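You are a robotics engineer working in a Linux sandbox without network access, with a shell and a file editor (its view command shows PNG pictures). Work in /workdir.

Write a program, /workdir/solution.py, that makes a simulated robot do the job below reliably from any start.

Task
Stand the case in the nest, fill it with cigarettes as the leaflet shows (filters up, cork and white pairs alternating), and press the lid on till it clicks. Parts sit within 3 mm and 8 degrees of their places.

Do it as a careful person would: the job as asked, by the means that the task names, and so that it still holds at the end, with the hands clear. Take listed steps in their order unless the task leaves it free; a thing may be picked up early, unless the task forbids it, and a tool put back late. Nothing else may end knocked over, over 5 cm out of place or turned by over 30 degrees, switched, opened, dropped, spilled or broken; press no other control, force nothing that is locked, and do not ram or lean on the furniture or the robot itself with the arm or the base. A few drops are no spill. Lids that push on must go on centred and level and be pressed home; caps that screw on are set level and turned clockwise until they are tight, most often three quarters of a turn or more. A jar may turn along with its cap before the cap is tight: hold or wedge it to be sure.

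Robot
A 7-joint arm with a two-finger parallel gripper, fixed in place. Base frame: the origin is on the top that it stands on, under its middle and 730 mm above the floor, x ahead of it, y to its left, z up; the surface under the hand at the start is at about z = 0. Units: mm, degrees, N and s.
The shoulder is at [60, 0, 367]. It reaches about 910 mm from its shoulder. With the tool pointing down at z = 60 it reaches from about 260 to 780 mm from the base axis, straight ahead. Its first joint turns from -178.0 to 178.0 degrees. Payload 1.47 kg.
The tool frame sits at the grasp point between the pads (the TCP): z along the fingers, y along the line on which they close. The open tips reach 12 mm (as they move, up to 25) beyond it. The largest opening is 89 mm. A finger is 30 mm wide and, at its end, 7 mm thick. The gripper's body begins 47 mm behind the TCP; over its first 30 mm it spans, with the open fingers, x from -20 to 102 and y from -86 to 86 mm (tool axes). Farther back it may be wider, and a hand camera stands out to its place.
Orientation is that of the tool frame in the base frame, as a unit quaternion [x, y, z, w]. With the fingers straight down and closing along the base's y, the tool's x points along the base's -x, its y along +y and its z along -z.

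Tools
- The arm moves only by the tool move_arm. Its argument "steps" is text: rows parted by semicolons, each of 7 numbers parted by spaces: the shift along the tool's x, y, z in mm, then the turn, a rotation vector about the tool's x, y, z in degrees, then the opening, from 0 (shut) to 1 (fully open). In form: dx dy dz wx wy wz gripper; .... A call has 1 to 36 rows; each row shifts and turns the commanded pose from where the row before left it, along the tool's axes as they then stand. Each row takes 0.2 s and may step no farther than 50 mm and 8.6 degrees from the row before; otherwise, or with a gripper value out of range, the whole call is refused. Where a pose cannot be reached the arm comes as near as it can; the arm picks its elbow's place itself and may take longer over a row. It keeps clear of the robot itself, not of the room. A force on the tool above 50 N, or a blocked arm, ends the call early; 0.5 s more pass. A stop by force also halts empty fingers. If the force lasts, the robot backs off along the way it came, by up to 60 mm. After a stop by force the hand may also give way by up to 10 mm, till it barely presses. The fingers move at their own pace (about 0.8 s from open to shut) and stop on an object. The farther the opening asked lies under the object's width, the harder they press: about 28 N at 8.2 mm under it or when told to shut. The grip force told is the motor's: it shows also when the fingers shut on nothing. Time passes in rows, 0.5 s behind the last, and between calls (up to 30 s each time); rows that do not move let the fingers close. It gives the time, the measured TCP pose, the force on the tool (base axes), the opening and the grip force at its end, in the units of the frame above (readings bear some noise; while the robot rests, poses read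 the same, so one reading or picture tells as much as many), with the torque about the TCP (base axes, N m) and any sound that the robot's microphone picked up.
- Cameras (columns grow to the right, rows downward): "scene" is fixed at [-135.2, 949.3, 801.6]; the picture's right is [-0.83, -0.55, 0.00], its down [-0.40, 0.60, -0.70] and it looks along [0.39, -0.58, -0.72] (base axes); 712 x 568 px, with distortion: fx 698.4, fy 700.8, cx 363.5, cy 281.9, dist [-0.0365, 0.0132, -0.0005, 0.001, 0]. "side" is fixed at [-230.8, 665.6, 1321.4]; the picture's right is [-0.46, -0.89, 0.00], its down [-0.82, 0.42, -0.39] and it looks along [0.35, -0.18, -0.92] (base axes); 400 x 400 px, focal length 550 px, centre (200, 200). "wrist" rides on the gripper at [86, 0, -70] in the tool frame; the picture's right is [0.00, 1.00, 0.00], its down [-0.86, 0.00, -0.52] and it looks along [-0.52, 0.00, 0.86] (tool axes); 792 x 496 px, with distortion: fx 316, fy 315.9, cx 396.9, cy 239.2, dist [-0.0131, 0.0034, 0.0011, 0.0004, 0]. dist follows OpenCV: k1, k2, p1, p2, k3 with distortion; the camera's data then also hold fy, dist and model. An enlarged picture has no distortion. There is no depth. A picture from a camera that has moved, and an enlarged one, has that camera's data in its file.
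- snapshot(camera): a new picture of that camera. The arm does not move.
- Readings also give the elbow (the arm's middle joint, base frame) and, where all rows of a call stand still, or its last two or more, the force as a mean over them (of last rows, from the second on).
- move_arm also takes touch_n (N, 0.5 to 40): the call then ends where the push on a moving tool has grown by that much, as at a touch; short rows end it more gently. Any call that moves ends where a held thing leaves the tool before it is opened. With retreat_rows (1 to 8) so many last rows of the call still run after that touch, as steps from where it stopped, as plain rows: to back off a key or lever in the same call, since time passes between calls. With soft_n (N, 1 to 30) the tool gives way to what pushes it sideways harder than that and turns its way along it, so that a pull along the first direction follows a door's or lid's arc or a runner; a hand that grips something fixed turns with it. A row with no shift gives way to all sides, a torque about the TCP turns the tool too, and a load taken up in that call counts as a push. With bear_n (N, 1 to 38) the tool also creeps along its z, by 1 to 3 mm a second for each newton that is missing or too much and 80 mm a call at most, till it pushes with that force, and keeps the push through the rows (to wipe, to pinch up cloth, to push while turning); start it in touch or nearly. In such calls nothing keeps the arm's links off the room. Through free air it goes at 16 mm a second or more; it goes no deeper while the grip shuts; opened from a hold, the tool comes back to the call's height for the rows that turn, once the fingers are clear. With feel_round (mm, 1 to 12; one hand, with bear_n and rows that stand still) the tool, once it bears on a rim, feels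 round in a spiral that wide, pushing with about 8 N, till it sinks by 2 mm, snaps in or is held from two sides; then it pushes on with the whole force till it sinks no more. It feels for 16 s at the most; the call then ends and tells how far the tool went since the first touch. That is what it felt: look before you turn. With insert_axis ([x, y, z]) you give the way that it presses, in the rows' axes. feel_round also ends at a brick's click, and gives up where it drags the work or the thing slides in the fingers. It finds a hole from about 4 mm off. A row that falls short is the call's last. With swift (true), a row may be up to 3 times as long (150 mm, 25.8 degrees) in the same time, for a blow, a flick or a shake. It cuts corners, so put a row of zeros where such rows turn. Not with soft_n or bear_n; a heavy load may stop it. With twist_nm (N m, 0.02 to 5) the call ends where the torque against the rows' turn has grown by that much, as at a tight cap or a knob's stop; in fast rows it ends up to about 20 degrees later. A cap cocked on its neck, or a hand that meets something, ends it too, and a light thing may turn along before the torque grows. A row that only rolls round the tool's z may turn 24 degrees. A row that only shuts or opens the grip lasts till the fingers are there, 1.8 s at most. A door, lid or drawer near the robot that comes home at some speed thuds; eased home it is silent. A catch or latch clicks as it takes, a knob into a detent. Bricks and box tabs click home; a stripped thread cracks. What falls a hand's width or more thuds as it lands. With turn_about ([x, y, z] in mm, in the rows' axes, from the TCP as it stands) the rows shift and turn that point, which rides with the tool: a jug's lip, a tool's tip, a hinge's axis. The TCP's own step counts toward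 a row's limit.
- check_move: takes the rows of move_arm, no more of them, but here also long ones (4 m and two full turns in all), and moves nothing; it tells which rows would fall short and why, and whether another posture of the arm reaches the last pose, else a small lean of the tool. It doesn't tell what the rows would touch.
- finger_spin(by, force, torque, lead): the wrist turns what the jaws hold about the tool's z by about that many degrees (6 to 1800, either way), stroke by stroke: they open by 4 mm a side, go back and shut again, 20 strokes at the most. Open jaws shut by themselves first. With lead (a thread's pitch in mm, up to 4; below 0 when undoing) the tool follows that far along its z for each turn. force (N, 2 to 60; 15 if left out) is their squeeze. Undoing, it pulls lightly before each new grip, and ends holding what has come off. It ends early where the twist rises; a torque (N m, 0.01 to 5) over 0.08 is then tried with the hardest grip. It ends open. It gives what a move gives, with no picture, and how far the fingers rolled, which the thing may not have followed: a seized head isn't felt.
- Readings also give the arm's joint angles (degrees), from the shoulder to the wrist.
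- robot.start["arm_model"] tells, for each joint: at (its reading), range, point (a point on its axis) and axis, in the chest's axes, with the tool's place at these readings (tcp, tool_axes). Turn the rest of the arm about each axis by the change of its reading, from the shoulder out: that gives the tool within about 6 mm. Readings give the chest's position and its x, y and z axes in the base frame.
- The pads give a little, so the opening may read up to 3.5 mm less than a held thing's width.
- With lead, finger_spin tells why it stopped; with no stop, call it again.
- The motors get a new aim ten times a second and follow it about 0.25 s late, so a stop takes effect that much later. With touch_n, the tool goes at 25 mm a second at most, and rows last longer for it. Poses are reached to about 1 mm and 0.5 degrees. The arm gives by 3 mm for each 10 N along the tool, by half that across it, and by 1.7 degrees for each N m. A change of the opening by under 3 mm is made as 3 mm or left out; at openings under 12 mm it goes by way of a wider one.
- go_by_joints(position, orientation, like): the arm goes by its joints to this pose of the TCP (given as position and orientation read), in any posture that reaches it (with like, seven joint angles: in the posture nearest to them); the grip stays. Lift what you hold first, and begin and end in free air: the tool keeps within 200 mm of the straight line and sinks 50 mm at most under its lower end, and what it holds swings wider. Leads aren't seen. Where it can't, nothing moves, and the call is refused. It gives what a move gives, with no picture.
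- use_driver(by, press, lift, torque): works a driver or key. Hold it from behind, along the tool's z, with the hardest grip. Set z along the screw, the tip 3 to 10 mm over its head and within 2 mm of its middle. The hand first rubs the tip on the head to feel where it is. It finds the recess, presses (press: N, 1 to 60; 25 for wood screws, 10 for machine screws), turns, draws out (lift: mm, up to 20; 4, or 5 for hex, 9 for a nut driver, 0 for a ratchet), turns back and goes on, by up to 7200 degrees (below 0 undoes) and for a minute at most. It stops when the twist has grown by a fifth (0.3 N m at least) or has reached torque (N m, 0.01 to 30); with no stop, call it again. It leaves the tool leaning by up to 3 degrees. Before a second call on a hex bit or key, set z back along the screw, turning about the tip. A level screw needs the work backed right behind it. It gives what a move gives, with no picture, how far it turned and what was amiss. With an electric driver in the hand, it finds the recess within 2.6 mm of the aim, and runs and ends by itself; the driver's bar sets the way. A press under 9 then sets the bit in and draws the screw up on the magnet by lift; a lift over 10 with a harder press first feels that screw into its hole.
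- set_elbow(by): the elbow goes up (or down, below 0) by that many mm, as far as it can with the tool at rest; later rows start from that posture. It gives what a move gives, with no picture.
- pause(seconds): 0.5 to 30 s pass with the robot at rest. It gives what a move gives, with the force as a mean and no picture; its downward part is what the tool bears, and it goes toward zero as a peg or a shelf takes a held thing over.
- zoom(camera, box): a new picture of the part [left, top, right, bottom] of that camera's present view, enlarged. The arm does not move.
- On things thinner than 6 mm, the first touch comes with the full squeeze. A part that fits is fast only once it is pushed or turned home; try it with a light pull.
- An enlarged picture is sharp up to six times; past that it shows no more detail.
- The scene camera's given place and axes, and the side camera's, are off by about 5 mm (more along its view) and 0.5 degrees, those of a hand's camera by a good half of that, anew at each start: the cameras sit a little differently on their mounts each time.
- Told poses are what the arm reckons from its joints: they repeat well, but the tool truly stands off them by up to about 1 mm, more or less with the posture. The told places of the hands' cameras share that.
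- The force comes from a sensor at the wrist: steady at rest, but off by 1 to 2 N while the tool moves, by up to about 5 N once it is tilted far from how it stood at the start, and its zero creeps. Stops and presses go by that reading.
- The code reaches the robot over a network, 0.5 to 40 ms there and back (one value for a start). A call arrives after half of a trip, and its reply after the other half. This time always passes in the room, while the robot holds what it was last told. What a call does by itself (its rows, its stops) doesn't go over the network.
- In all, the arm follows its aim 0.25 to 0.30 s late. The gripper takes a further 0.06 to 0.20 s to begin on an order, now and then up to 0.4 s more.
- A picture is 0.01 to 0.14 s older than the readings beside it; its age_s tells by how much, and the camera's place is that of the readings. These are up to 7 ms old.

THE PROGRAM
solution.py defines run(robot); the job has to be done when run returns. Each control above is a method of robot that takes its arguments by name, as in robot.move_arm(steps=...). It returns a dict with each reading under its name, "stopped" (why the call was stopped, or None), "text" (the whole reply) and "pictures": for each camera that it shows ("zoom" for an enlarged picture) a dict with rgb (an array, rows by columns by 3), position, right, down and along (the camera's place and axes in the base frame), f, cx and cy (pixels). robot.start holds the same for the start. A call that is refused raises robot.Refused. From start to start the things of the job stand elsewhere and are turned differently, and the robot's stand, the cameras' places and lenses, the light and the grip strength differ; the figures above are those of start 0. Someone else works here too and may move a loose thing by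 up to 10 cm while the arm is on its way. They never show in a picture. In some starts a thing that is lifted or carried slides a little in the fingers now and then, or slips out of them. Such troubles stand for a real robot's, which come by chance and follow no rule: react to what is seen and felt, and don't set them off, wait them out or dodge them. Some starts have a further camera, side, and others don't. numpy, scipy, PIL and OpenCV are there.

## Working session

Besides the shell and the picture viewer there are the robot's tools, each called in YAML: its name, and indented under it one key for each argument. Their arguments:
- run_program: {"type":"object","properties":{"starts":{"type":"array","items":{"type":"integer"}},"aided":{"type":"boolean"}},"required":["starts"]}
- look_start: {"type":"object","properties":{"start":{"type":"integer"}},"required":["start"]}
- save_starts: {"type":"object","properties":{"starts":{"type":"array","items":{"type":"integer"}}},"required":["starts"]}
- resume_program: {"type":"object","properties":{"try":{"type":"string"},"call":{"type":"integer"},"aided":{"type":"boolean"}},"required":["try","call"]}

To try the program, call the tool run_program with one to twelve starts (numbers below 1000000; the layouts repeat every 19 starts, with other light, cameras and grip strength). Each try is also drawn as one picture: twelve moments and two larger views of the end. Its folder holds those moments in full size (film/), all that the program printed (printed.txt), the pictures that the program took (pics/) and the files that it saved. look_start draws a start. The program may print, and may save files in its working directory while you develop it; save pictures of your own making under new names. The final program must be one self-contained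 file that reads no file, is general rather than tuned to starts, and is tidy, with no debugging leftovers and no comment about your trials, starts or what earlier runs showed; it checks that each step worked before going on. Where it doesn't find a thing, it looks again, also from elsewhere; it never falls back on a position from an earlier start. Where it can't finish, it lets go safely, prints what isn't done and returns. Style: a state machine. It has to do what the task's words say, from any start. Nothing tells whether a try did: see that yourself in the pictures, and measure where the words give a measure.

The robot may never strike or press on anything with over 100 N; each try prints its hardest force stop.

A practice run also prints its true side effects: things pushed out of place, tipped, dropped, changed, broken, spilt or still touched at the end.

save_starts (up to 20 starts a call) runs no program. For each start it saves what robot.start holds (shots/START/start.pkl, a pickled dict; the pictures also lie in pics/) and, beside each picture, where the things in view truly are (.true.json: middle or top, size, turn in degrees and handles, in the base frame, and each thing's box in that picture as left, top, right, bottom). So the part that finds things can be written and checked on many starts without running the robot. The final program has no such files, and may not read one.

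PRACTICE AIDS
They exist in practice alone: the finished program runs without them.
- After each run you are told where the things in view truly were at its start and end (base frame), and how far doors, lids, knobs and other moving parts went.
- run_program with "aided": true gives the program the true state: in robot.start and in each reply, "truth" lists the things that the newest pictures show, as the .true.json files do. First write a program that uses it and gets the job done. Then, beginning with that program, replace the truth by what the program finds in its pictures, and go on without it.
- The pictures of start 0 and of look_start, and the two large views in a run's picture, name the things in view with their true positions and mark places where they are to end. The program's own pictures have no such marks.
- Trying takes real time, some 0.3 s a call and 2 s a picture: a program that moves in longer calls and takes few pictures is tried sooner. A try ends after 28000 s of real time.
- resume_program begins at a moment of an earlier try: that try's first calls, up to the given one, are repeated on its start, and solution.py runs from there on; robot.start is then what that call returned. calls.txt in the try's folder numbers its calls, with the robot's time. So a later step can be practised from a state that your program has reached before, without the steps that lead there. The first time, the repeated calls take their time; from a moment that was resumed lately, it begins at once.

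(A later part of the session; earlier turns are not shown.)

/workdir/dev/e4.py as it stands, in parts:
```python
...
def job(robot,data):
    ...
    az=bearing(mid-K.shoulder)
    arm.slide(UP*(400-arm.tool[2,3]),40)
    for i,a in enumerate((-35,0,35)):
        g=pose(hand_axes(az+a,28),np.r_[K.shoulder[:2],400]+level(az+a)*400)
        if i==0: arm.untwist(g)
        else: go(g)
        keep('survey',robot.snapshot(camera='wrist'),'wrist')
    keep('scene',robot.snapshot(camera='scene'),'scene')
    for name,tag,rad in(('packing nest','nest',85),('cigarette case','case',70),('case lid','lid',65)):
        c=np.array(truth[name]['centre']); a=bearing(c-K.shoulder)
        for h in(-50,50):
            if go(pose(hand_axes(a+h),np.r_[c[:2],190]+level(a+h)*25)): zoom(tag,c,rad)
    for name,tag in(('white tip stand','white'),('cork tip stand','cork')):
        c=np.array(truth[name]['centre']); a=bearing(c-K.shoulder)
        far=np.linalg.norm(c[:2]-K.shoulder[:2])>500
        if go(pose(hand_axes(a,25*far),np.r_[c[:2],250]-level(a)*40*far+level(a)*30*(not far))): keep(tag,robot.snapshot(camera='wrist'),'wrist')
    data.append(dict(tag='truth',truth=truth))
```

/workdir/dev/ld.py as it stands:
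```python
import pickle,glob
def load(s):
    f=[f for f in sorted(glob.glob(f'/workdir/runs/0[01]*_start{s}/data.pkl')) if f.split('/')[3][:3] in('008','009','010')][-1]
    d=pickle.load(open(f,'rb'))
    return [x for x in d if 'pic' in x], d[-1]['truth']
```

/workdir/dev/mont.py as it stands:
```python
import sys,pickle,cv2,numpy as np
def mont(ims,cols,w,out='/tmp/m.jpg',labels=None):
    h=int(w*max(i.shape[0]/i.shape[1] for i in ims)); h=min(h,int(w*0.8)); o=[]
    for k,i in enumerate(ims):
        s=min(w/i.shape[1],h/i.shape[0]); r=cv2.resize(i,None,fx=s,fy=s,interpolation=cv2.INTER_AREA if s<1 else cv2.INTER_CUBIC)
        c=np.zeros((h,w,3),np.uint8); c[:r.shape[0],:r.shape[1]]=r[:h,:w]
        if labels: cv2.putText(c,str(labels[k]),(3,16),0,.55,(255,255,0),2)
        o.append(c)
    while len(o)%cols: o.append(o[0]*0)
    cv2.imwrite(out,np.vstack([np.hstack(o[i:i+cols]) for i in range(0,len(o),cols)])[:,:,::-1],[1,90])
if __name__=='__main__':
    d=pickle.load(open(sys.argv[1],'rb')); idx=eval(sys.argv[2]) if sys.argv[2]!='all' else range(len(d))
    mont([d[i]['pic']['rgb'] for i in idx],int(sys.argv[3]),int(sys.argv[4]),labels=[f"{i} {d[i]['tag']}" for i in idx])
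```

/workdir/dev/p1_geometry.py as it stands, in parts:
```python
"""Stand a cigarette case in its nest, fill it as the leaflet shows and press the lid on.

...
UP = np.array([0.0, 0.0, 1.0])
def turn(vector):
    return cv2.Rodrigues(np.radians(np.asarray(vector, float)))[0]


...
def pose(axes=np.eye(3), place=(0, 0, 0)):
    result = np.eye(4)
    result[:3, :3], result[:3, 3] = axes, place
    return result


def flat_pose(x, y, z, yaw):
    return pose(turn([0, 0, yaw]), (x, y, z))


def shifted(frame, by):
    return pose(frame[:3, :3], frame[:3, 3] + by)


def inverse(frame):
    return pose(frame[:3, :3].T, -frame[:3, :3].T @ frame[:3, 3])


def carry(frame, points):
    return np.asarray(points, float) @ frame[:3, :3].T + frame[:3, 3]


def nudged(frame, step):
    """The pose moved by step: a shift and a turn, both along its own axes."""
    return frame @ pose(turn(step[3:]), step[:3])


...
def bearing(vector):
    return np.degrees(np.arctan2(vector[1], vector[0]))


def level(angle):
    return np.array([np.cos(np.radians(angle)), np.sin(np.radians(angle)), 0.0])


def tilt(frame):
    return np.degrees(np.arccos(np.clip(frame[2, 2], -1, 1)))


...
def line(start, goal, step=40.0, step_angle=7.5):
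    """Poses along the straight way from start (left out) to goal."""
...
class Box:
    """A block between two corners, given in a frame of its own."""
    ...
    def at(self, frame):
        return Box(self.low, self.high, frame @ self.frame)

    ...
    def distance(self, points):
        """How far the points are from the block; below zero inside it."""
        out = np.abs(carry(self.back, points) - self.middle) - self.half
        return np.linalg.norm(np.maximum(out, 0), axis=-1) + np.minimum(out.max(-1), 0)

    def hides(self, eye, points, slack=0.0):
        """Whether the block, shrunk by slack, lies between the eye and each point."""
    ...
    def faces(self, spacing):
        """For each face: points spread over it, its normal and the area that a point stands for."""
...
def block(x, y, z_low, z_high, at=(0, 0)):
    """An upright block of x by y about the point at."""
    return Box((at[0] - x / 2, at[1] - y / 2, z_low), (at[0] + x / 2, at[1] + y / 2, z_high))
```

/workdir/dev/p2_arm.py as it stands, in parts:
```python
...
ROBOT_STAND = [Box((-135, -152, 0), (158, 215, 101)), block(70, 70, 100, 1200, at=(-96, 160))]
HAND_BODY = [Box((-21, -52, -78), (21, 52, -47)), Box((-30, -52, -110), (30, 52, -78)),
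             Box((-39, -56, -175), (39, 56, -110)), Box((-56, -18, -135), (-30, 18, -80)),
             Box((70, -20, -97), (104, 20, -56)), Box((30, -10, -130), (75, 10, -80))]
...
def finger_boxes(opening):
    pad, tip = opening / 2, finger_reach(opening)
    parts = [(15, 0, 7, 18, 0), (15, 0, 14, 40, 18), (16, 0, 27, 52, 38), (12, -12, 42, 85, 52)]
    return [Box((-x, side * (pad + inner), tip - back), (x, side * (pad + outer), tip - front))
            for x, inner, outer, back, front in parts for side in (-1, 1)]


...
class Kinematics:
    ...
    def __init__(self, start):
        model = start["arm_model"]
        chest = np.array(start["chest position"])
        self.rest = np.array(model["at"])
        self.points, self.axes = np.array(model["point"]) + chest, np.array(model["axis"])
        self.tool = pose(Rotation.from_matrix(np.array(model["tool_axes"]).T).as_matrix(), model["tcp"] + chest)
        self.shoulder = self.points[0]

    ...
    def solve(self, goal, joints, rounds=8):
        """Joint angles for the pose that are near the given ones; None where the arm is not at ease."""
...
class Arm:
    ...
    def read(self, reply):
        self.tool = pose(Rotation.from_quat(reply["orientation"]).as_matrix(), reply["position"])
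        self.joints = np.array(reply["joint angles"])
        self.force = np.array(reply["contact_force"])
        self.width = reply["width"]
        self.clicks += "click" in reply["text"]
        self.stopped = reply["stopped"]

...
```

View /tmp/m.png

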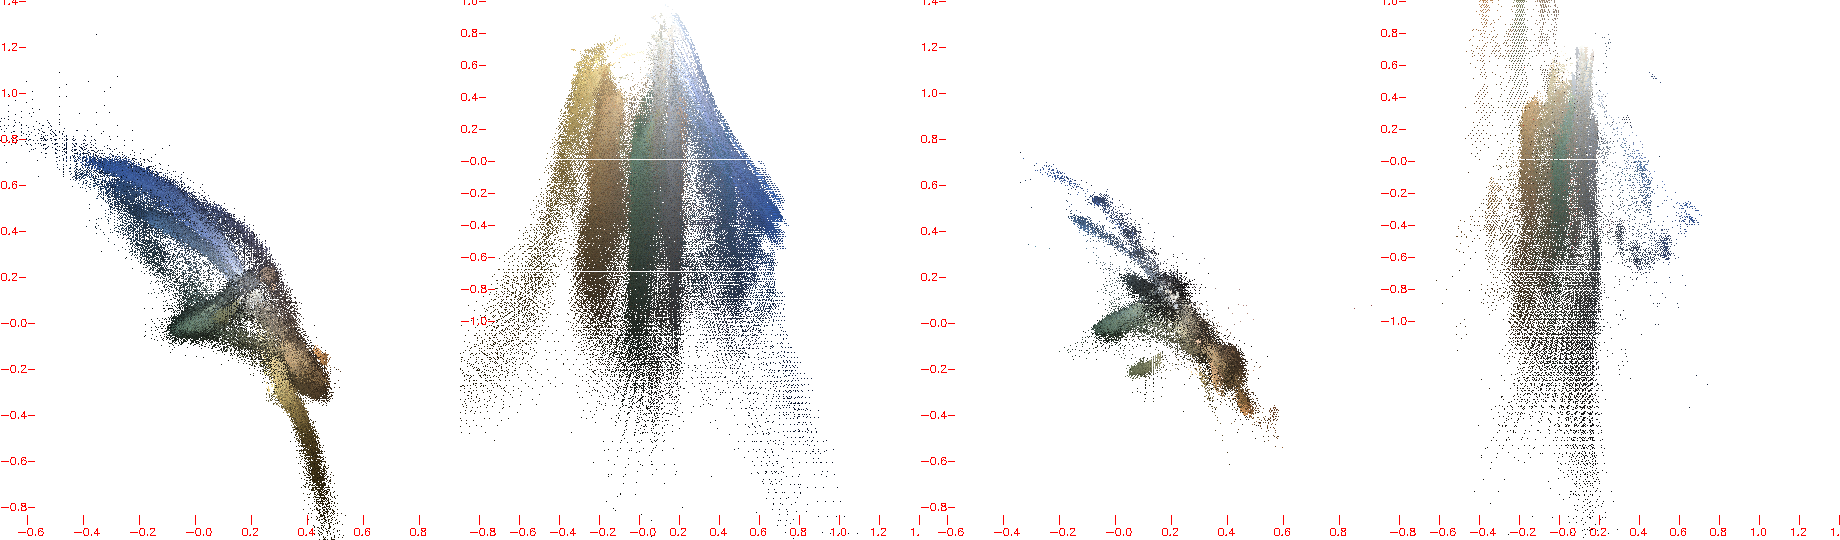

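```bash
cd /workdir/dev; cat > p3_shapes.py <<'E'
# ---------------------------------------------------------------- the things

CIGARETTE_LENGTH, CIGARETTE_WIDTH, FILTER_LENGTH = 100.0, 8.0, 30.0
CELL_PITCH, CELL_MOUTH = 12.7, 11.5
CASE_WIDTH, CASE_DEPTH, CASE_SHOULDER, CASE_HEIGHT, CASE_FLOOR = 72.6, 34.6, 60.0, 72.0, 4.0
LID_HEIGHT = 48.0
NEST_FLOOR, NEST_HEIGHT = 14.0, 36.0
BOARD_TOP, RACK_TOP = 11.0, 46.0
HALF_TURN = flat_pose(0, 0, 0, 180)


def rectangle(x, y, z, at=(0, 0)):
    corners = [(at[0] + i * x / 2, at[1] + j * y / 2, z) for i, j in ((-1, -1), (1, -1), (1, 1), (-1, 1))]
    return list(zip(corners, corners[1:] + corners[:1]))


def posts(x, y, z_low, z_high):
    return [((i * x / 2, j * y / 2, z_low), (i * x / 2, j * y / 2, z_high)) for i in (-1, 1) for j in (-1, 1)]


class Shape:
    """What a thing looks like: solid blocks, painted patches and sharp edges, all in its own frame."""

    def __init__(self, name, solids, spacing, edges=(), rests=(np.eye(4),), mark=None):
        self.name, self.rests = name, rests
        self.boxes = [box for box, _ in solids]
        self.corners = np.vstack([box.corners() for box in self.boxes])
        self.middle = (self.corners.min(0) + self.corners.max(0)) / 2
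        self.radius = np.linalg.norm(self.corners - self.middle, axis=1).max()
        self.patches = {}
        for box, paint in solids:
            for points, normal, area in box.faces(spacing):
                bare = np.min([other.distance(points + normal * 0.5) for other in self.boxes], axis=0) > 0
                for point in points[bare]:
                    self.add_patch(point, normal * area, mark(point, normal, paint) if mark else paint)
        self.edge_points, self.edge_directions = np.zeros((0, 3)), np.zeros((0, 3))
        for a, b in np.array(edges, float):
            length = np.linalg.norm(b - a)
            along = np.linspace(1.8, length - 1.8, max(2, int(length / 2.5)))[:, None]
            self.edge_points = np.vstack([self.edge_points, a + (b - a) / length * along])
            self.edge_directions = np.vstack([self.edge_directions, (b - a) / length + 0 * along])

    def add_patch(self, point, facing, paint):
        """A spot of paint; facing is its normal times its weight."""
        if paint:
            self.patches.setdefault(paint, []).append(np.r_[point, facing])

    def add_apron(self, x, y, spacing, paint):
        """Expect that paint on the table along a rectangle round the thing."""
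        for a, b in np.array(rectangle(x, y, 0)):
            for point in np.linspace(a, b, int(np.linalg.norm(b - a) / spacing), endpoint=False):
                self.add_patch(point, UP * spacing ** 2, paint)

    def solids(self, frame):
        return [box.at(frame) for box in self.boxes]

    def outline(self, eye):
        """Points on the edges and the edges' directions there."""
        return self.edge_points, self.edge_directions

    def centre(self, frame):
        return carry(frame, self.middle)

    def resting(self, rest, x, y, yaw, floor=0.0):
        """The pose in which it lies on the floor in the way of rest, with its middle over x, y."""
        frame = flat_pose(0, 0, 0, yaw) @ rest
        return shifted(frame, np.r_[[x, y] - self.centre(frame)[:2], floor - carry(frame, self.corners)[:, 2].min()])


class Cigarette(Shape):
    """Its frame is at the lit end, with z towards the filter."""

    def __init__(self, kind):
        joint = CIGARETTE_LENGTH - FILTER_LENGTH
        super().__init__(kind + " cigarette", [(block(7, 7, 0, joint), "paper"),
                                               (block(7, 7, joint, CIGARETTE_LENGTH), FILTER_PAINT[kind])],
                         5, rests=[pose(turn([90, 0, 0]))])
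        self.kind = kind

    def outline(self, eye):
        radius, ahead = CIGARETTE_WIDTH / 2, bearing(eye)
        spread = np.degrees(np.arccos(min(1, radius / np.hypot(*eye[:2]))))
        points = [level(ahead + side * spread) * radius + UP * z for side in (-1, 1) for z in np.arange(2, 99, 2.5)]
        directions = [UP] * len(points)
        for z in (0, CIGARETTE_LENGTH - FILTER_LENGTH, CIGARETTE_LENGTH):
            end_seen = (z == 0 and eye[2] < 0) or (z == CIGARETTE_LENGTH and eye[2] > z)
            for angle in ahead + np.linspace(-55, 55, 9) + 180 * end_seen:
                points.append(level(angle) * radius + UP * z)
                directions.append(level(angle + 90))
        return np.array(points), np.array(directions)


def cell_place(column, row):
    """Where a cell lies in the case's frame; columns run from -2 to 2, rows are -1 and 1."""
    return np.array([column * CELL_PITCH, row * CELL_PITCH / 2, 0.0])


def make_case():
    def mark(point, normal, paint):
        label = paint == "blue" and abs(normal[1]) > 0.5 and abs(point[0]) < 29 and 16 < point[2] < 37
        return "label" if label else paint

    edges = rectangle(CASE_WIDTH, CASE_DEPTH, 0) + rectangle(CASE_WIDTH, CASE_DEPTH, CASE_SHOULDER)
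    edges += posts(CASE_WIDTH, CASE_DEPTH, 0, CASE_SHOULDER) + rectangle(66.7, 28.7, CASE_SHOULDER)
    edges += posts(66.7, 28.7, CASE_SHOULDER, 69) + rectangle(64.7, 26.7, CASE_HEIGHT)
    for column, row in itertools.product(range(-2, 3), (-1, 1)):
        edges += rectangle(CELL_MOUTH, CELL_MOUTH, CASE_HEIGHT, cell_place(column, row))
    solids = [(block(CASE_WIDTH, CASE_DEPTH, 0, CASE_SHOULDER), "blue"), (block(66, 28, CASE_SHOULDER, CASE_HEIGHT), "gold")]
    return Shape("case", solids, 6, edges, RESTS_OF_A_BOX, mark)


def make_lid():
    def mark(point, normal, paint):
        if abs(normal[1]) > 0.5 and abs(point[0]) < 29 and 29 < point[2] < 38:
            return "print"
        if abs(normal[1]) > 0.5 and abs(point[0]) < 5 and 7 < point[2] < 21:
            return None
        return "hollow" if normal[2] < -0.5 else paint

    edges = rectangle(CASE_WIDTH, CASE_DEPTH, 0) + rectangle(CASE_WIDTH, CASE_DEPTH, LID_HEIGHT)
    edges += posts(CASE_WIDTH, CASE_DEPTH, 0, LID_HEIGHT)
    lid = Shape("lid", [(block(CASE_WIDTH, CASE_DEPTH, 0, LID_HEIGHT), "blue")], 6, edges, RESTS_OF_A_BOX, mark)
    for side, x, z in itertools.product((-1, 1), (-2, 2), (11, 14, 17)):
        lid.add_patch((x, side * CASE_DEPTH / 2, z), (0, side * 70, 0), "gold")
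    return lid


def make_nest():
    edges = rectangle(92, 53.6, NEST_HEIGHT) + rectangle(80, 41.6, NEST_HEIGHT) + rectangle(139, 95, NEST_FLOOR - 3)
    nest = Shape("nest", [(block(140, 96, 0, 12), "grey"), (block(92, 53.6, 12, NEST_HEIGHT), "grey")], 9, edges)
    nest.add_apron(175, 131, 12, "table")
    return nest


def make_stand(kind):
    rows, places = {"cork": ((-40, 40), (-55, 0, 55)), "white": ((40,), (-75, -25, 25, 75))}[kind]
    solids = [(block(210, 160, 0, BOARD_TOP), "wood")]
    solids += [(block(places[-1] * 2 + 40, 24, BOARD_TOP, RACK_TOP, (0, row)), "wood") for row in rows]
    stand = Shape(kind + " stand", solids, 14)
    stand.add_apron(245, 195, 16, "table")
    stand.slots = [flat_pose(x, y, BOARD_TOP, 0) for y in rows for x in places]
    for slot, z, angle in itertools.product(stand.slots, range(44, 100, 8), (0, 90, 180, 270)):
        paint = FILTER_PAINT[kind] if z > CIGARETTE_LENGTH - FILTER_LENGTH else "paper"
        stand.add_patch(carry(slot, UP * z), level(angle) * 250, paint + " stick")
    return stand


def make_leaflet():
    """Its frame is at the middle of the lower edge, with y towards the back."""
    sheet = pose(turn([-27.3, 0, 0]))
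    leaflet = Shape("leaflet", [(Box((-210, 0, 0), (210, 5, 298), sheet), None), (Box((-210, 0, 0), (210, 190, 5)), None)], 200)
    for x, z in itertools.product(np.arange(-222, 223, 12), np.arange(-18, 320, 12)):
        edge = min(210 - abs(x), z, 298 - z)
        if z > 0 and abs(edge) < 19:
            leaflet.add_patch(carry(sheet, (x, 0, z)), -sheet[:3, 1] * 144, "paper" if edge > 0 else "not paper")
        elif z < 0:
            leaflet.add_patch((x, z, 0), UP * 144, "table")
        elif x % 36 == 6 and z % 36 == 6:
            leaflet.add_patch(carry(sheet, (x, 0, z)), -sheet[:3, 1] * 400, "paper")
    return leaflet


FILTER_PAINT = {"cork": "cork", "white": "paper"}
RESTS_OF_A_BOX = [np.eye(4), pose(turn([90, 0, 0])), pose(turn([0, 90, 0])), pose(turn([180, 0, 0]))]
CASE, LID, NEST, LEAFLET = make_case(), make_lid(), make_nest(), make_leaflet()
STANDS = {kind: make_stand(kind) for kind in FILTER_PAINT}
CIGARETTES = {kind: Cigarette(kind) for kind in FILTER_PAINT}


E
cat > p4_vision.py <<'E'
# ---------------------------------------------------------------- seeing


def ramp(values, zero, one):
    return np.clip((values - zero) / (one - zero), 0, 1)


def log_colours(rgb):
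    """Per pixel: redness, blueness and brightness, on a logarithmic scale."""
    red, green, blue = cv2.split(np.log(cv2.GaussianBlur(rgb.astype(np.float32), (0, 0), 0.8) + 2))
    return np.dstack([red - green, blue - green, green])


def table_colour(pictures):
    """The colour of the green table top as one camera shows it; all paints are judged against it."""
    colours = np.vstack([log_colours(picture["rgb"])[::4, ::4].reshape(-1, 3) for picture in pictures])
    colours = colours[colours[:, 2] > 3.8]
    greenness = colours[:, 0] + colours[:, 1]
    return np.median(colours[(greenness < np.percentile(greenness, 12) + 0.08) & (colours[:, 0] < -0.05)], axis=0)


class Camera:
    """What has been learnt about a camera: its colour cast, and how far it sits off its told place."""

    def __init__(self):
        self.table = np.array([-0.2, -0.13, 4.8])
        self.offset = np.eye(4)


class View:
    """One picture, free of distortion, with the blocks that stand in front of the things in it."""

    def __init__(self, picture, camera, blinds=()):
        self.camera, self.blinds = camera, list(blinds)
        axes = np.array([picture["right"], picture["down"], picture["along"]]).T
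        self.told = pose(Rotation.from_matrix(axes).as_matrix(), picture["position"])
        self.focal, self.centre = picture["f"], np.array([picture["cx"], picture["cy"]])
        self.rgb = picture["rgb"]
        if picture.get("dist") is not None:
            def lens(fy):
                return np.array([[self.focal, 0, self.centre[0]], [0, fy, self.centre[1]], [0, 0, 1]])
            self.rgb = cv2.undistort(self.rgb, lens(picture["fy"]), np.array(picture["dist"], float), None, lens(self.focal))
        self.size = np.array(self.rgb.shape[1::-1])
        self.smooth = np.sqrt(cv2.GaussianBlur(self.rgb.astype(np.float32), (0, 0), 0.9))
        self.paints = {}

    @property
    def frame(self):
        return self.told @ self.camera.offset

    def project(self, points, frame=None):
        seen = carry(inverse(self.frame if frame is None else frame), points)
        return seen[..., :2] / np.maximum(seen[..., 2:], 1) * self.focal + self.centre

    def rays(self, pixels):
        flat = (np.asarray(pixels, float) - self.centre) / self.focal
        return np.concatenate([flat, np.ones_like(flat[..., :1])], -1) @ self.frame[:3, :3].T

    def shows(self, points, margin=3):
        pixels = self.project(points)
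        seen = ((pixels > margin) & (pixels < self.size - margin)).all(-1)
        for box in self.blinds:
            seen &= ~box.hides(self.frame[:3, 3], points)
        return seen

    def cover(self, boxes):
        """A mask of the pixels that the blocks take up."""
        mask = np.zeros(self.rgb.shape[:2], np.uint8)
        for box in boxes:
            if carry(inverse(self.frame), box.corners())[:, 2].min() > 5:
                cv2.fillConvexPoly(mask, cv2.convexHull(self.project(box.corners()).round().astype(np.int32)), 1)
        return mask > 0

    def hide(self, boxes):
        self.blinds += boxes
        self.paints = {}

    def paint(self, name):
        """Per pixel, from -1 to 1: how much it speaks for that paint; 0 where nothing can be told."""
        if not self.paints:
            self.paints = paint_maps(log_colours(self.rgb) - self.camera.table - (0.2, 0.13, 0))
            known = ~self.cover(self.blinds)
            known[[0, -1]] = known[:, [0, -1]] = False
            self.paints = {key: (value * known).astype(np.float32) for key, value in self.paints.items()}
        return self.paints[name]

    def sample(self, name, pixels):
        spots = np.clip(pixels + 0.5, 0, self.size - 1).astype(np.intp)
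        return self.paint(name)[spots[..., 1], spots[..., 0]]


def paint_maps(colours):
    """The evidence for each paint, from colours in which white paper has no redness and no blueness."""
    red, blue, light = cv2.split(colours.astype(np.float32))
    neutral = ramp(np.hypot(red, blue - 0.02), 0.15, 0.09)
    table = ramp(np.hypot(red + 0.2, (blue + 0.13) * 1.1), 0.16, 0.09)
    paper = neutral * ramp(light, 0.1, 0.35)
    grey = ramp(np.hypot(red + 0.01, blue - 0.05), 0.13, 0.08) * ramp(light, -1.4, -0.9) * ramp(light, 0.75, 0.5)
    warm = ramp(blue, -0.12, -0.2) * ramp(red, -0.06, 0.02)
    gold = warm * ramp(red + 0.42 * blue, 0.02, -0.02) * ramp(blue, -0.2, -0.28)
    cork = ramp(red, 0.27, 0.36) * ramp(blue, -0.35, -0.5) * (1 - gold)
    wood = warm * ramp(red, 0.08, 0.14) * (1 - gold) * (1 - cork)
    bluish = ramp(blue, 0.08, 0.17) * ramp(red, 0.0, -0.06)
    cloth = bluish * ramp(blue + 1.2 * red, 0.03, -0.03) * ramp(blue, 0.47, 0.38) * ramp(light, -0.75, -0.45)
    navy = bluish * (1 - cloth)
    glare = ramp(light, 0.3, 0.55) * ramp(blue, -0.06, -0.01)
    dark = ramp(light, -0.9, -1.4)
    stick = neutral * ramp(light, -0.35, -0.05)
    return {"table": 2 * table - 1 + dark * (1 - table), "wood": 2 * wood - 1, "cloth": cloth,
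            "grey": 2 * grey - 1, "paper": 2 * stick - 1, "not paper": 1 - 2 * paper,
            "gold": 3 * gold - 1.5 + 0.7 * wood, "cork": 2 * cork - 1 + 0.6 * wood,
            "paper stick": stick, "cork stick": cork,
            "blue": np.maximum(2 * navy + 0.6 * cloth, np.maximum(glare, 0.7 * dark)) - 1,
            "hollow": np.maximum(2 * navy, 1.3 * dark) - 1,
            "label": 2 * np.maximum(neutral, 0.4 * navy) - 1, "print": 2 * np.maximum(navy, 0.8 * neutral) - 1}


def paint_score(shape, frames, views):
    """For each pose: the area over which the views show the shape's paints, less that where they don't."""
    frames = np.asarray(frames, np.float32)
    total = np.zeros(len(frames))
    for view in views:
        seen = inverse(view.frame).astype(np.float32) @ frames
        axes, place = seen[:, :3, :3].transpose(0, 2, 1), seen[:, None, :3, 3]
        for paint, patches in shape.patches.items():
            patches = np.asarray(patches, np.float32)
            points = patches[:, :3] @ axes + place
            area = -np.einsum("npk,npk->np", patches[:, 3:] @ axes, points) / np.linalg.norm(points, axis=-1)
            pixels = points[..., :2] / np.maximum(points[..., 2:], 1) * view.focal + view.centre
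            total += (np.maximum(area, 0) * view.sample(paint, pixels)).sum(1)
    return total / len(views)


def paint_match(shape, frame, views):
    """The share of the shape, as the views would show it, that has the right paint: from -1 to 1."""
    score = area = 0.0
    for view, (paint, patches) in itertools.product(views, shape.patches.items()):
        patches = np.array(patches)
        points = carry(frame, patches[:, :3])
        rays = view.frame[:3, 3] - points
        facing = (patches[:, 3:] @ frame[:3, :3].T * rays).sum(1) / np.linalg.norm(rays, axis=1)
        weights = np.maximum(facing, 0) * view.shows(points)
        score, area = score + weights @ view.sample(paint, view.project(points)), area + weights.sum()
    return score / max(area, 300.0)


def polish(shape, frame, views, spread, floors=None, rounds=9, count=90):
    """Improve a pose by its paints. spread is the doubt in x, y, z and in the turns about them.

    With floors (lowest, highest), the thing's lowest corner is kept between these heights."""
    random = np.random.default_rng(0)
    spread = np.array(spread, float)
    for _ in range(rounds):
        steps = random.normal(size=(count, 6)) * spread
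        steps[0] = 0
        frames = varied(shape, frame, steps, floors)
        scores = paint_score(shape, frames, views)
        best = steps[np.argsort(-scores)[:count // 8]]
        frame = varied(shape, frame, best.mean(0, keepdims=True), floors)[0]
        spread = 0.55 * spread + 0.45 * np.sqrt((best ** 2).mean(0)) * 0.8
    return frame, paint_score(shape, [frame], views)[0]


def varied(shape, frame, steps, floors):
    """Poses that differ from the given one by shifts and by turns about the shape's middle."""
    frames = np.tile(np.eye(4), (len(steps), 1, 1))
    frames[:, :3, :3] = Rotation.from_rotvec(steps[:, 3:], degrees=True).as_matrix() @ frame[:3, :3]
    frames[:, :3, 3] = shape.centre(frame) + steps[:, :3] - frames[:, :3, :3] @ shape.middle
    if floors:
        lowest = (frames[:, 2, :3] @ shape.corners.T).min(1) + frames[:, 2, 3]
        frames[:, 2, 3] += np.clip(lowest, *floors) - lowest
    return frames


def likely_places(views, paint, height, size, area, count):
    """The spots on the table where most of a paint is seen at that height; area is (x, y, reach)."""
    ticks = np.arange(-area[2], area[2] + 1, 5.0)
    grid = np.stack(np.meshgrid(ticks + area[0], ticks + area[1], [height], indexing="ij"), -1)[:, :, 0]
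    evidence = sum(view.sample(paint, view.project(grid)) for view in views)
    window = (int(size / 5) | 1,) * 2
    seen = cv2.blur(np.maximum(evidence, 0), window)
    contrast = seen - 0.6 * cv2.blur(seen, (2 * window[0] + 1,) * 2)
    contrast[(np.hypot(grid[..., 0], grid[..., 1]) > 1000) | (ROBOT_STAND[0].distance(grid) < 0)] = 0
    places = []
    while len(places) < count and contrast.max() > 0.02:
        places.append(grid[np.unravel_index(contrast.argmax(), contrast.shape)][:2])
        contrast[np.linalg.norm(grid[..., :2] - places[-1], axis=-1) < 0.7 * size] = 0
    return places


def search(shape, views, places, stride, floors=(0, 0), rests=None, keep=4):
    """Poses of the shape near the places that fit the paints, best first, each with its score."""
    loose = floors[1] > floors[0]
    shifts = stride * np.array(list(itertools.product((-1, 0, 1), (-1, 0, 1), (0,))))
    starts = []
    for place, rest in itertools.product(places, rests or shape.rests):
        turned = [shape.resting(rest, *place, yaw, np.mean(floors)) for yaw in range(0, 360, 15)]
        frames = [shifted(frame, shift) for frame in turned for shift in shifts]
        scores = paint_score(shape, frames, views).reshape(2, -1)
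        starts += [(half.max(), frames[k * len(half) + half.argmax()]) for k, half in enumerate(scores)]
    spread = np.array([0.7 * stride, 0.7 * stride, 4 * loose, 5 * loose, 5 * loose, 8])
    starts.sort(key=lambda start: -start[0])
    found = [polish(shape, frame, views, spread, floors) for _, frame in starts[:2 * keep]]
    return sorted(found, key=lambda result: -result[1])[:keep]


def match_edges(shape, frame, view, reach, others=()):
    """Pair the visible points of the shape's outline with edges in the picture, up to reach mm away.

    Gives the points, the normals in the picture, the edges' places along them, and how many were sought."""
    eye = view.frame[:3, 3]
    own, directions = shape.outline(carry(inverse(frame), eye))
    points = carry(frame, own)
    scale = view.focal / np.linalg.norm(shape.centre(frame) - eye)
    span = max(2.5, reach * scale)
    seen = view.shows(points, span + 4)
    for box in shape.solids(frame):
        seen &= ~box.hides(eye, points, slack=0.8)
    for box in others:
        seen &= ~box.hides(eye, points)
    pixels = view.project(points)
    along = view.project(points + directions @ frame[:3, :3].T) - pixels
    seen &= np.linalg.norm(along, axis=1) > 0.2 * scale
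    own, pixels, along = own[seen], pixels[seen], along[seen]
    if not len(own):
        return own, pixels, np.zeros(0), 0
    along /= np.linalg.norm(along, axis=1, keepdims=True)
    normals = along[:, ::-1] * (1, -1)
    ticks = np.arange(-np.ceil(span) - 2, np.ceil(span) + 2.1, 0.5)
    profile = 0
    for side in (-1.5, 0, 1.5):
        spots = (pixels + along * side)[:, None] + normals[:, None] * ticks[:, None]
        profile = profile + cv2.remap(view.smooth, spots.astype(np.float32), None, cv2.INTER_LINEAR) / 3
    slope, ticks = np.linalg.norm(profile[:, 3:] - profile[:, :-3], axis=-1), ticks[:-3] + 0.75
    before, here, after = slope[:, :-2], slope[:, 1:-1], slope[:, 2:]
    peaks = (here > before) & (here >= after) & (here > 0.13) & (np.abs(ticks[1:-1]) <= span)
    merit = peaks * np.sqrt(np.minimum(here, 1.5)) * np.exp(-(ticks[1:-1] / span) ** 2)
    row, column = np.nonzero(merit.max(1) > 0)[0], merit.argmax(1)[merit.max(1) > 0]
    before, here, after = before[row, column], here[row, column], after[row, column]
    offsets = ticks[1:-1][column] + 0.25 * (before - after) / (before - 2 * here + after)
    return own[row], normals[row], (pixels[row] * normals[row]).sum(1) + offsets, len(own)


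def edge_errors(frame, view, matches, offset):
    """In mm, how far each point of the outline lies from the edge that it was paired with."""
    own, normals, places, _ = matches
    points, eye = carry(frame, own), view.told @ offset
    depth = np.linalg.norm(points - eye[:3, 3], axis=1)
    return ((view.project(points, eye) * normals).sum(1) - places) * depth / view.focal


def least_squares(errors, doubt, tolerance, rounds=4):
    """The step that makes the errors small, outliers aside, and stays within about doubt of zero."""
    doubt = np.asarray(doubt, float)
    step = np.zeros(len(doubt))
    for _ in range(rounds):
        now = errors(step)
        jacobian = np.array([(errors(step + 0.01 * unit) - now) / 0.01 for unit in np.eye(len(step))]).T
        weights = 0.2 / (1 + (now / tolerance) ** 2) ** 2 / tolerance ** 2
        normal = jacobian.T * weights @ jacobian + np.diag(doubt ** -2)
        step -= np.linalg.solve(normal, jacobian.T * weights @ now + step / doubt ** 2)
    return step


def fit_edges(shape, frame, views, doubt, reaches=(2.5, 1.6, 1.0, 0.6, 0.45), others=()):
    """Fit a pose to the edges in the views; doubt is along the shape's own axes.

    Gives the pose and the share of the outline that lies on edges."""
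    prior, moved = frame, np.zeros(6)
    for reach in reaches:
        matches = [match_edges(shape, frame, view, reach, others) for view in views]

        def errors(step):
            return np.concatenate([edge_errors(nudged(prior, step), view, match, view.camera.offset)
                                   for view, match in zip(views, matches)])

        moved = least_squares(errors, doubt, reach * 0.45, moved)
        frame = nudged(prior, moved)
    return frame, (np.abs(errors(moved)) < 0.35).sum() / max(20, sum(match[3] for match in matches))


E
python3 - <<'E'
s=open('p4_vision.py').read()
s=s.replace("def least_squares(errors, doubt, tolerance, rounds=4):","def least_squares(errors, doubt, tolerance, start, rounds=3):").replace("    step = np.zeros(len(doubt))\n    for _ in range(rounds):\n        now","    step = np.array(start, float)\n    for _ in range(rounds):\n        now")
open('p4_vision.py','w').write(s)
E
cat > build.sh <<'E'
cd /workdir/dev; cat $(ls p[0-9]_*.py) > lib.py
E
sh build.sh; cat > t_util.py <<'E'
from lib import *
from ld import load
from mont import mont
np.set_printoptions(linewidth=200,precision=2,suppress=True)
def views(s):
    d,t=load(s); W,S=Camera(),Camera()
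    W.table=table_colour([x['pic'] for x in d if x['tag']=='survey']); S.table=table_colour([x['pic'] for x in d if x['tag']=='scene'])
    out={}
    for x in d:
        if x['tag'] in('scene','start'): v=View(x['pic'],S,[b.at(x['tool']) for b in finger_boxes(x['w'])+HAND_BODY])
        else: v=View(x['pic'],W,[b.at(x['tool']) for b in finger_boxes(x['w'])+HAND_BODY[:1]])
        v.tool=x['tool']; out.setdefault(x['tag'],[]).append(v)
    return out,t
def draw(v,items,im=None):
    im=v.rgb.copy() if im is None else im
    for sh,fr in items:
        if len(sh.edge_points) or isinstance(sh,Cigarette):
            own,_=sh.outline(carry(inverse(fr),v.frame[:3,3])); P=carry(fr,own); ok=np.ones(len(P),bool)
            for b in sh.solids(fr): ok&=~b.hides(v.frame[:3,3],P,.8)
            for p in v.project(P[ok]): cv2.circle(im,tuple(int(c*16) for c in p),20,(255,0,0),-1,16,4)
        else:
            for b in sh.solids(fr):
                c=v.project(b.corners())
                for i,j in itertools.combinations(range(8),2):
                    if (i^j) in(1,2,4): cv2.line(im,tuple(c[i].astype(int)),tuple(c[j].astype(int)),(255,0,255),1)
    return im
def classes(v):
    names=['table','wood','grey','paper','gold','cork','blue','cloth']; cols=np.array([(0,120,0),(140,90,40),(120,120,120),(255,255,255),(255,230,0),(255,60,0),(0,0,255),(0,255,255),(0,0,0)],np.uint8)
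    m=np.stack([v.paint(n)*(0.9 if n=='grey' else 1) for n in names]+[np.full(v.rgb.shape[:2],.15)])
    return cols[m.argmax(0)]
E
python3 - <<'E'
from t_util import *
ims=[]
for s in(4,12,18):
    V,t=views(s); print(V['survey'][0].camera.table,V['scene'][0].camera.table)
    ims+=[classes(V['survey'][1]),classes(V['scene'][0]),classes(V['white'][0])]
mont(ims,3,560)
E
```

```text
[-0.23 -0.07  4.62] [-0.24 -0.09  4.56]
[-0.15 -0.19  4.79] [-0.17 -0.18  4.73]
[-0.15 -0.19  4.95] [-0.17 -0.19  4.96]
```

View /tmp/m.jpg

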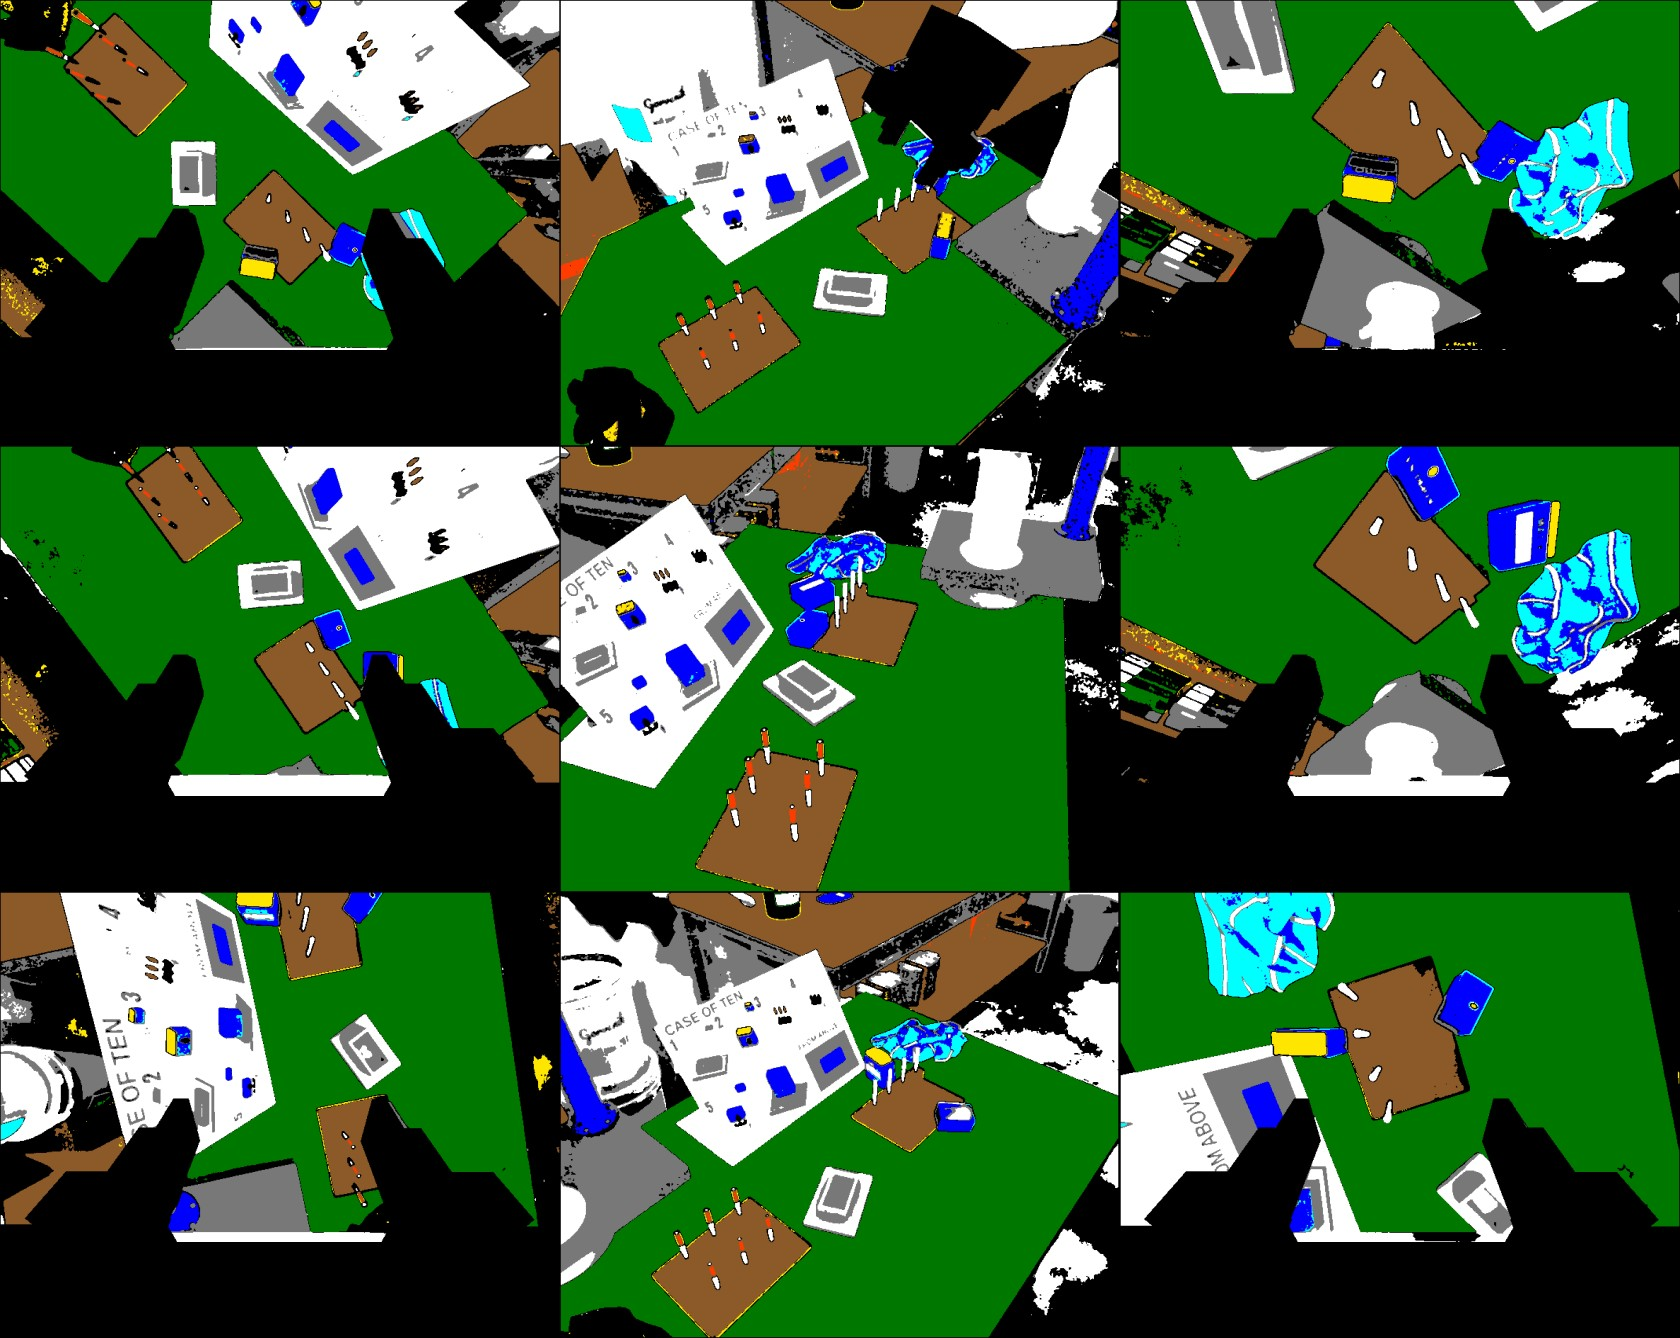

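```bash
cd /workdir/dev; cat > t_survey.py <<'E'
from t_util import *
import time,sys,pickle
res={}
for s in (eval(sys.argv[1]) if len(sys.argv)>1 else range(19)):
    V,t=views(s); vs=V['survey']+V['scene']; t0=time.time(); area=(250,150,800); out=f'{s:2d}'; F={}
    for v in vs: v.hide(ROBOT_STAND)
    def rep(name,sh,found,tn,sym,dy=0):
        global out
        fr,sc=found[0]; F[name]=fr; T=t[tn]; c=sh.centre(fr)
        other=[x[1] for x in found if np.linalg.norm(sh.centre(x[0])-c)>40]
        e=(bearing(fr[:3,0])+dy-T['yaw']+sym/2)%sym-sym/2
        out+=f" |{name} {np.linalg.norm((c-T['centre'])[:3 if name in('case','lid') else 2]):.0f} {e:.0f} "+(f"t{tilt(fr)-T['tilt']:.0f} " if name in('case','lid') else '')+f"m{paint_match(sh,fr,vs):.2f}"+(f" r{max(other)/sc:.2f}" if other else '')
    pl=likely_places(vs,'wood',15,150,area,5)
    for k in('cork','white'): rep(k,STANDS[k],search(STANDS[k],vs,pl,14),k+' tip stand',180 if k=='cork' else 360)
    mid=(F['cork'][:2,3]+F['white'][:2,3])/2; ax=(F['cork'][:3,3]-F['white'][:3,3]); ax/=np.linalg.norm(ax)
    pl=likely_places(vs,'paper',100,250,(*mid,450),2)
    pl=[p+d for p in pl for d in 45*np.array([(1,1),(1,-1),(-1,1),(-1,-1)])]
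    rep('leaf',LEAFLET,search(LEAFLET,vs,pl,28,keep=3),'case leaflet',360)
    area=(*mid,550)
    pl=[p for p in likely_places(vs,'grey',20,100,area,8) if LEAFLET.solids(F['leaf'])[1].distance(np.r_[p,0])>20]
    rep('nest',NEST,search(NEST,vs,pl,10,keep=2),'packing nest',180)
    pl=[p for p in likely_places(vs,'blue',35,45,area,10) if LEAFLET.solids(F['leaf'])[1].distance(np.r_[p,0])>10]
    rep('case',CASE,search(CASE,vs,pl,10,(0,12),rests=CASE.rests[:2]),'cigarette case',180)
    pl=[p for p in pl if np.linalg.norm(p-CASE.centre(F['case'])[:2])>30]
    for v in vs: v.hide(CASE.solids(F['case']))
    rep('lid',LID,search(LID,vs,pl,10,(0,12),rests=LID.rests[:2]),'case lid',180)
    print(out,f'{time.time()-t0:.0f}s',flush=True); res[s]=F
if len(sys.argv)==1: pickle.dump(res,open('/tmp/survey.pkl','wb'))
E
python3 t_survey.py
```

```text
 0 |cork 4 0 m0.78 |white 477 0 m0.78 |leaf 7 0 m0.68 |nest 6 0 m0.90 |case 192 -51 t100 m0.15 |lid 4 15 t-11 m0.03 6s
 1 |cork 6 -0 m0.81 |white 494 17 m0.79 |leaf 3 0 m0.65 |nest 3 -0 m0.92 |case 203 32 t79 m0.23 |lid 469 -42 t-46 m-0.09 r1.80 7s
 2 |cork 5 -0 m0.72 |white 475 -0 m0.72 |leaf 8 1 m0.66 |nest 3 1 m0.90 |case 146 -6 t113 m0.14 |lid 190 26 t-88 m0.20 8s
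 3 |cork 1 -0 m0.78 r0.73 |white 1 -2 m0.55 r0.98 |leaf 3 0 m0.65 |nest 5 1 m0.88 |case 5 0 t2 m0.53 r0.45 |lid 5 -1 t-5 m0.70 8sTraceback (most recent call last):
  File "/workdir/dev/t_survey.py", line 26, in <module>
    rep('lid',LID,search(LID,vs,pl,10,(0,12),rests=LID.rests[:2]),'case lid',180)
    ~~~^^^^^^^^^^^^^^^^^^^^^^^^^^^^^^^^^^^^^^^^^^^^^^^^^^^^^^^^^^^^^^^^^^^^^^^^^^
  File "/workdir/dev/t_survey.py", line 9, in rep
    fr,sc=found[0]; F[name]=fr; T=t[tn]; c=sh.centre(fr)
          ~~~~~^^^
IndexError: list index out of range
```

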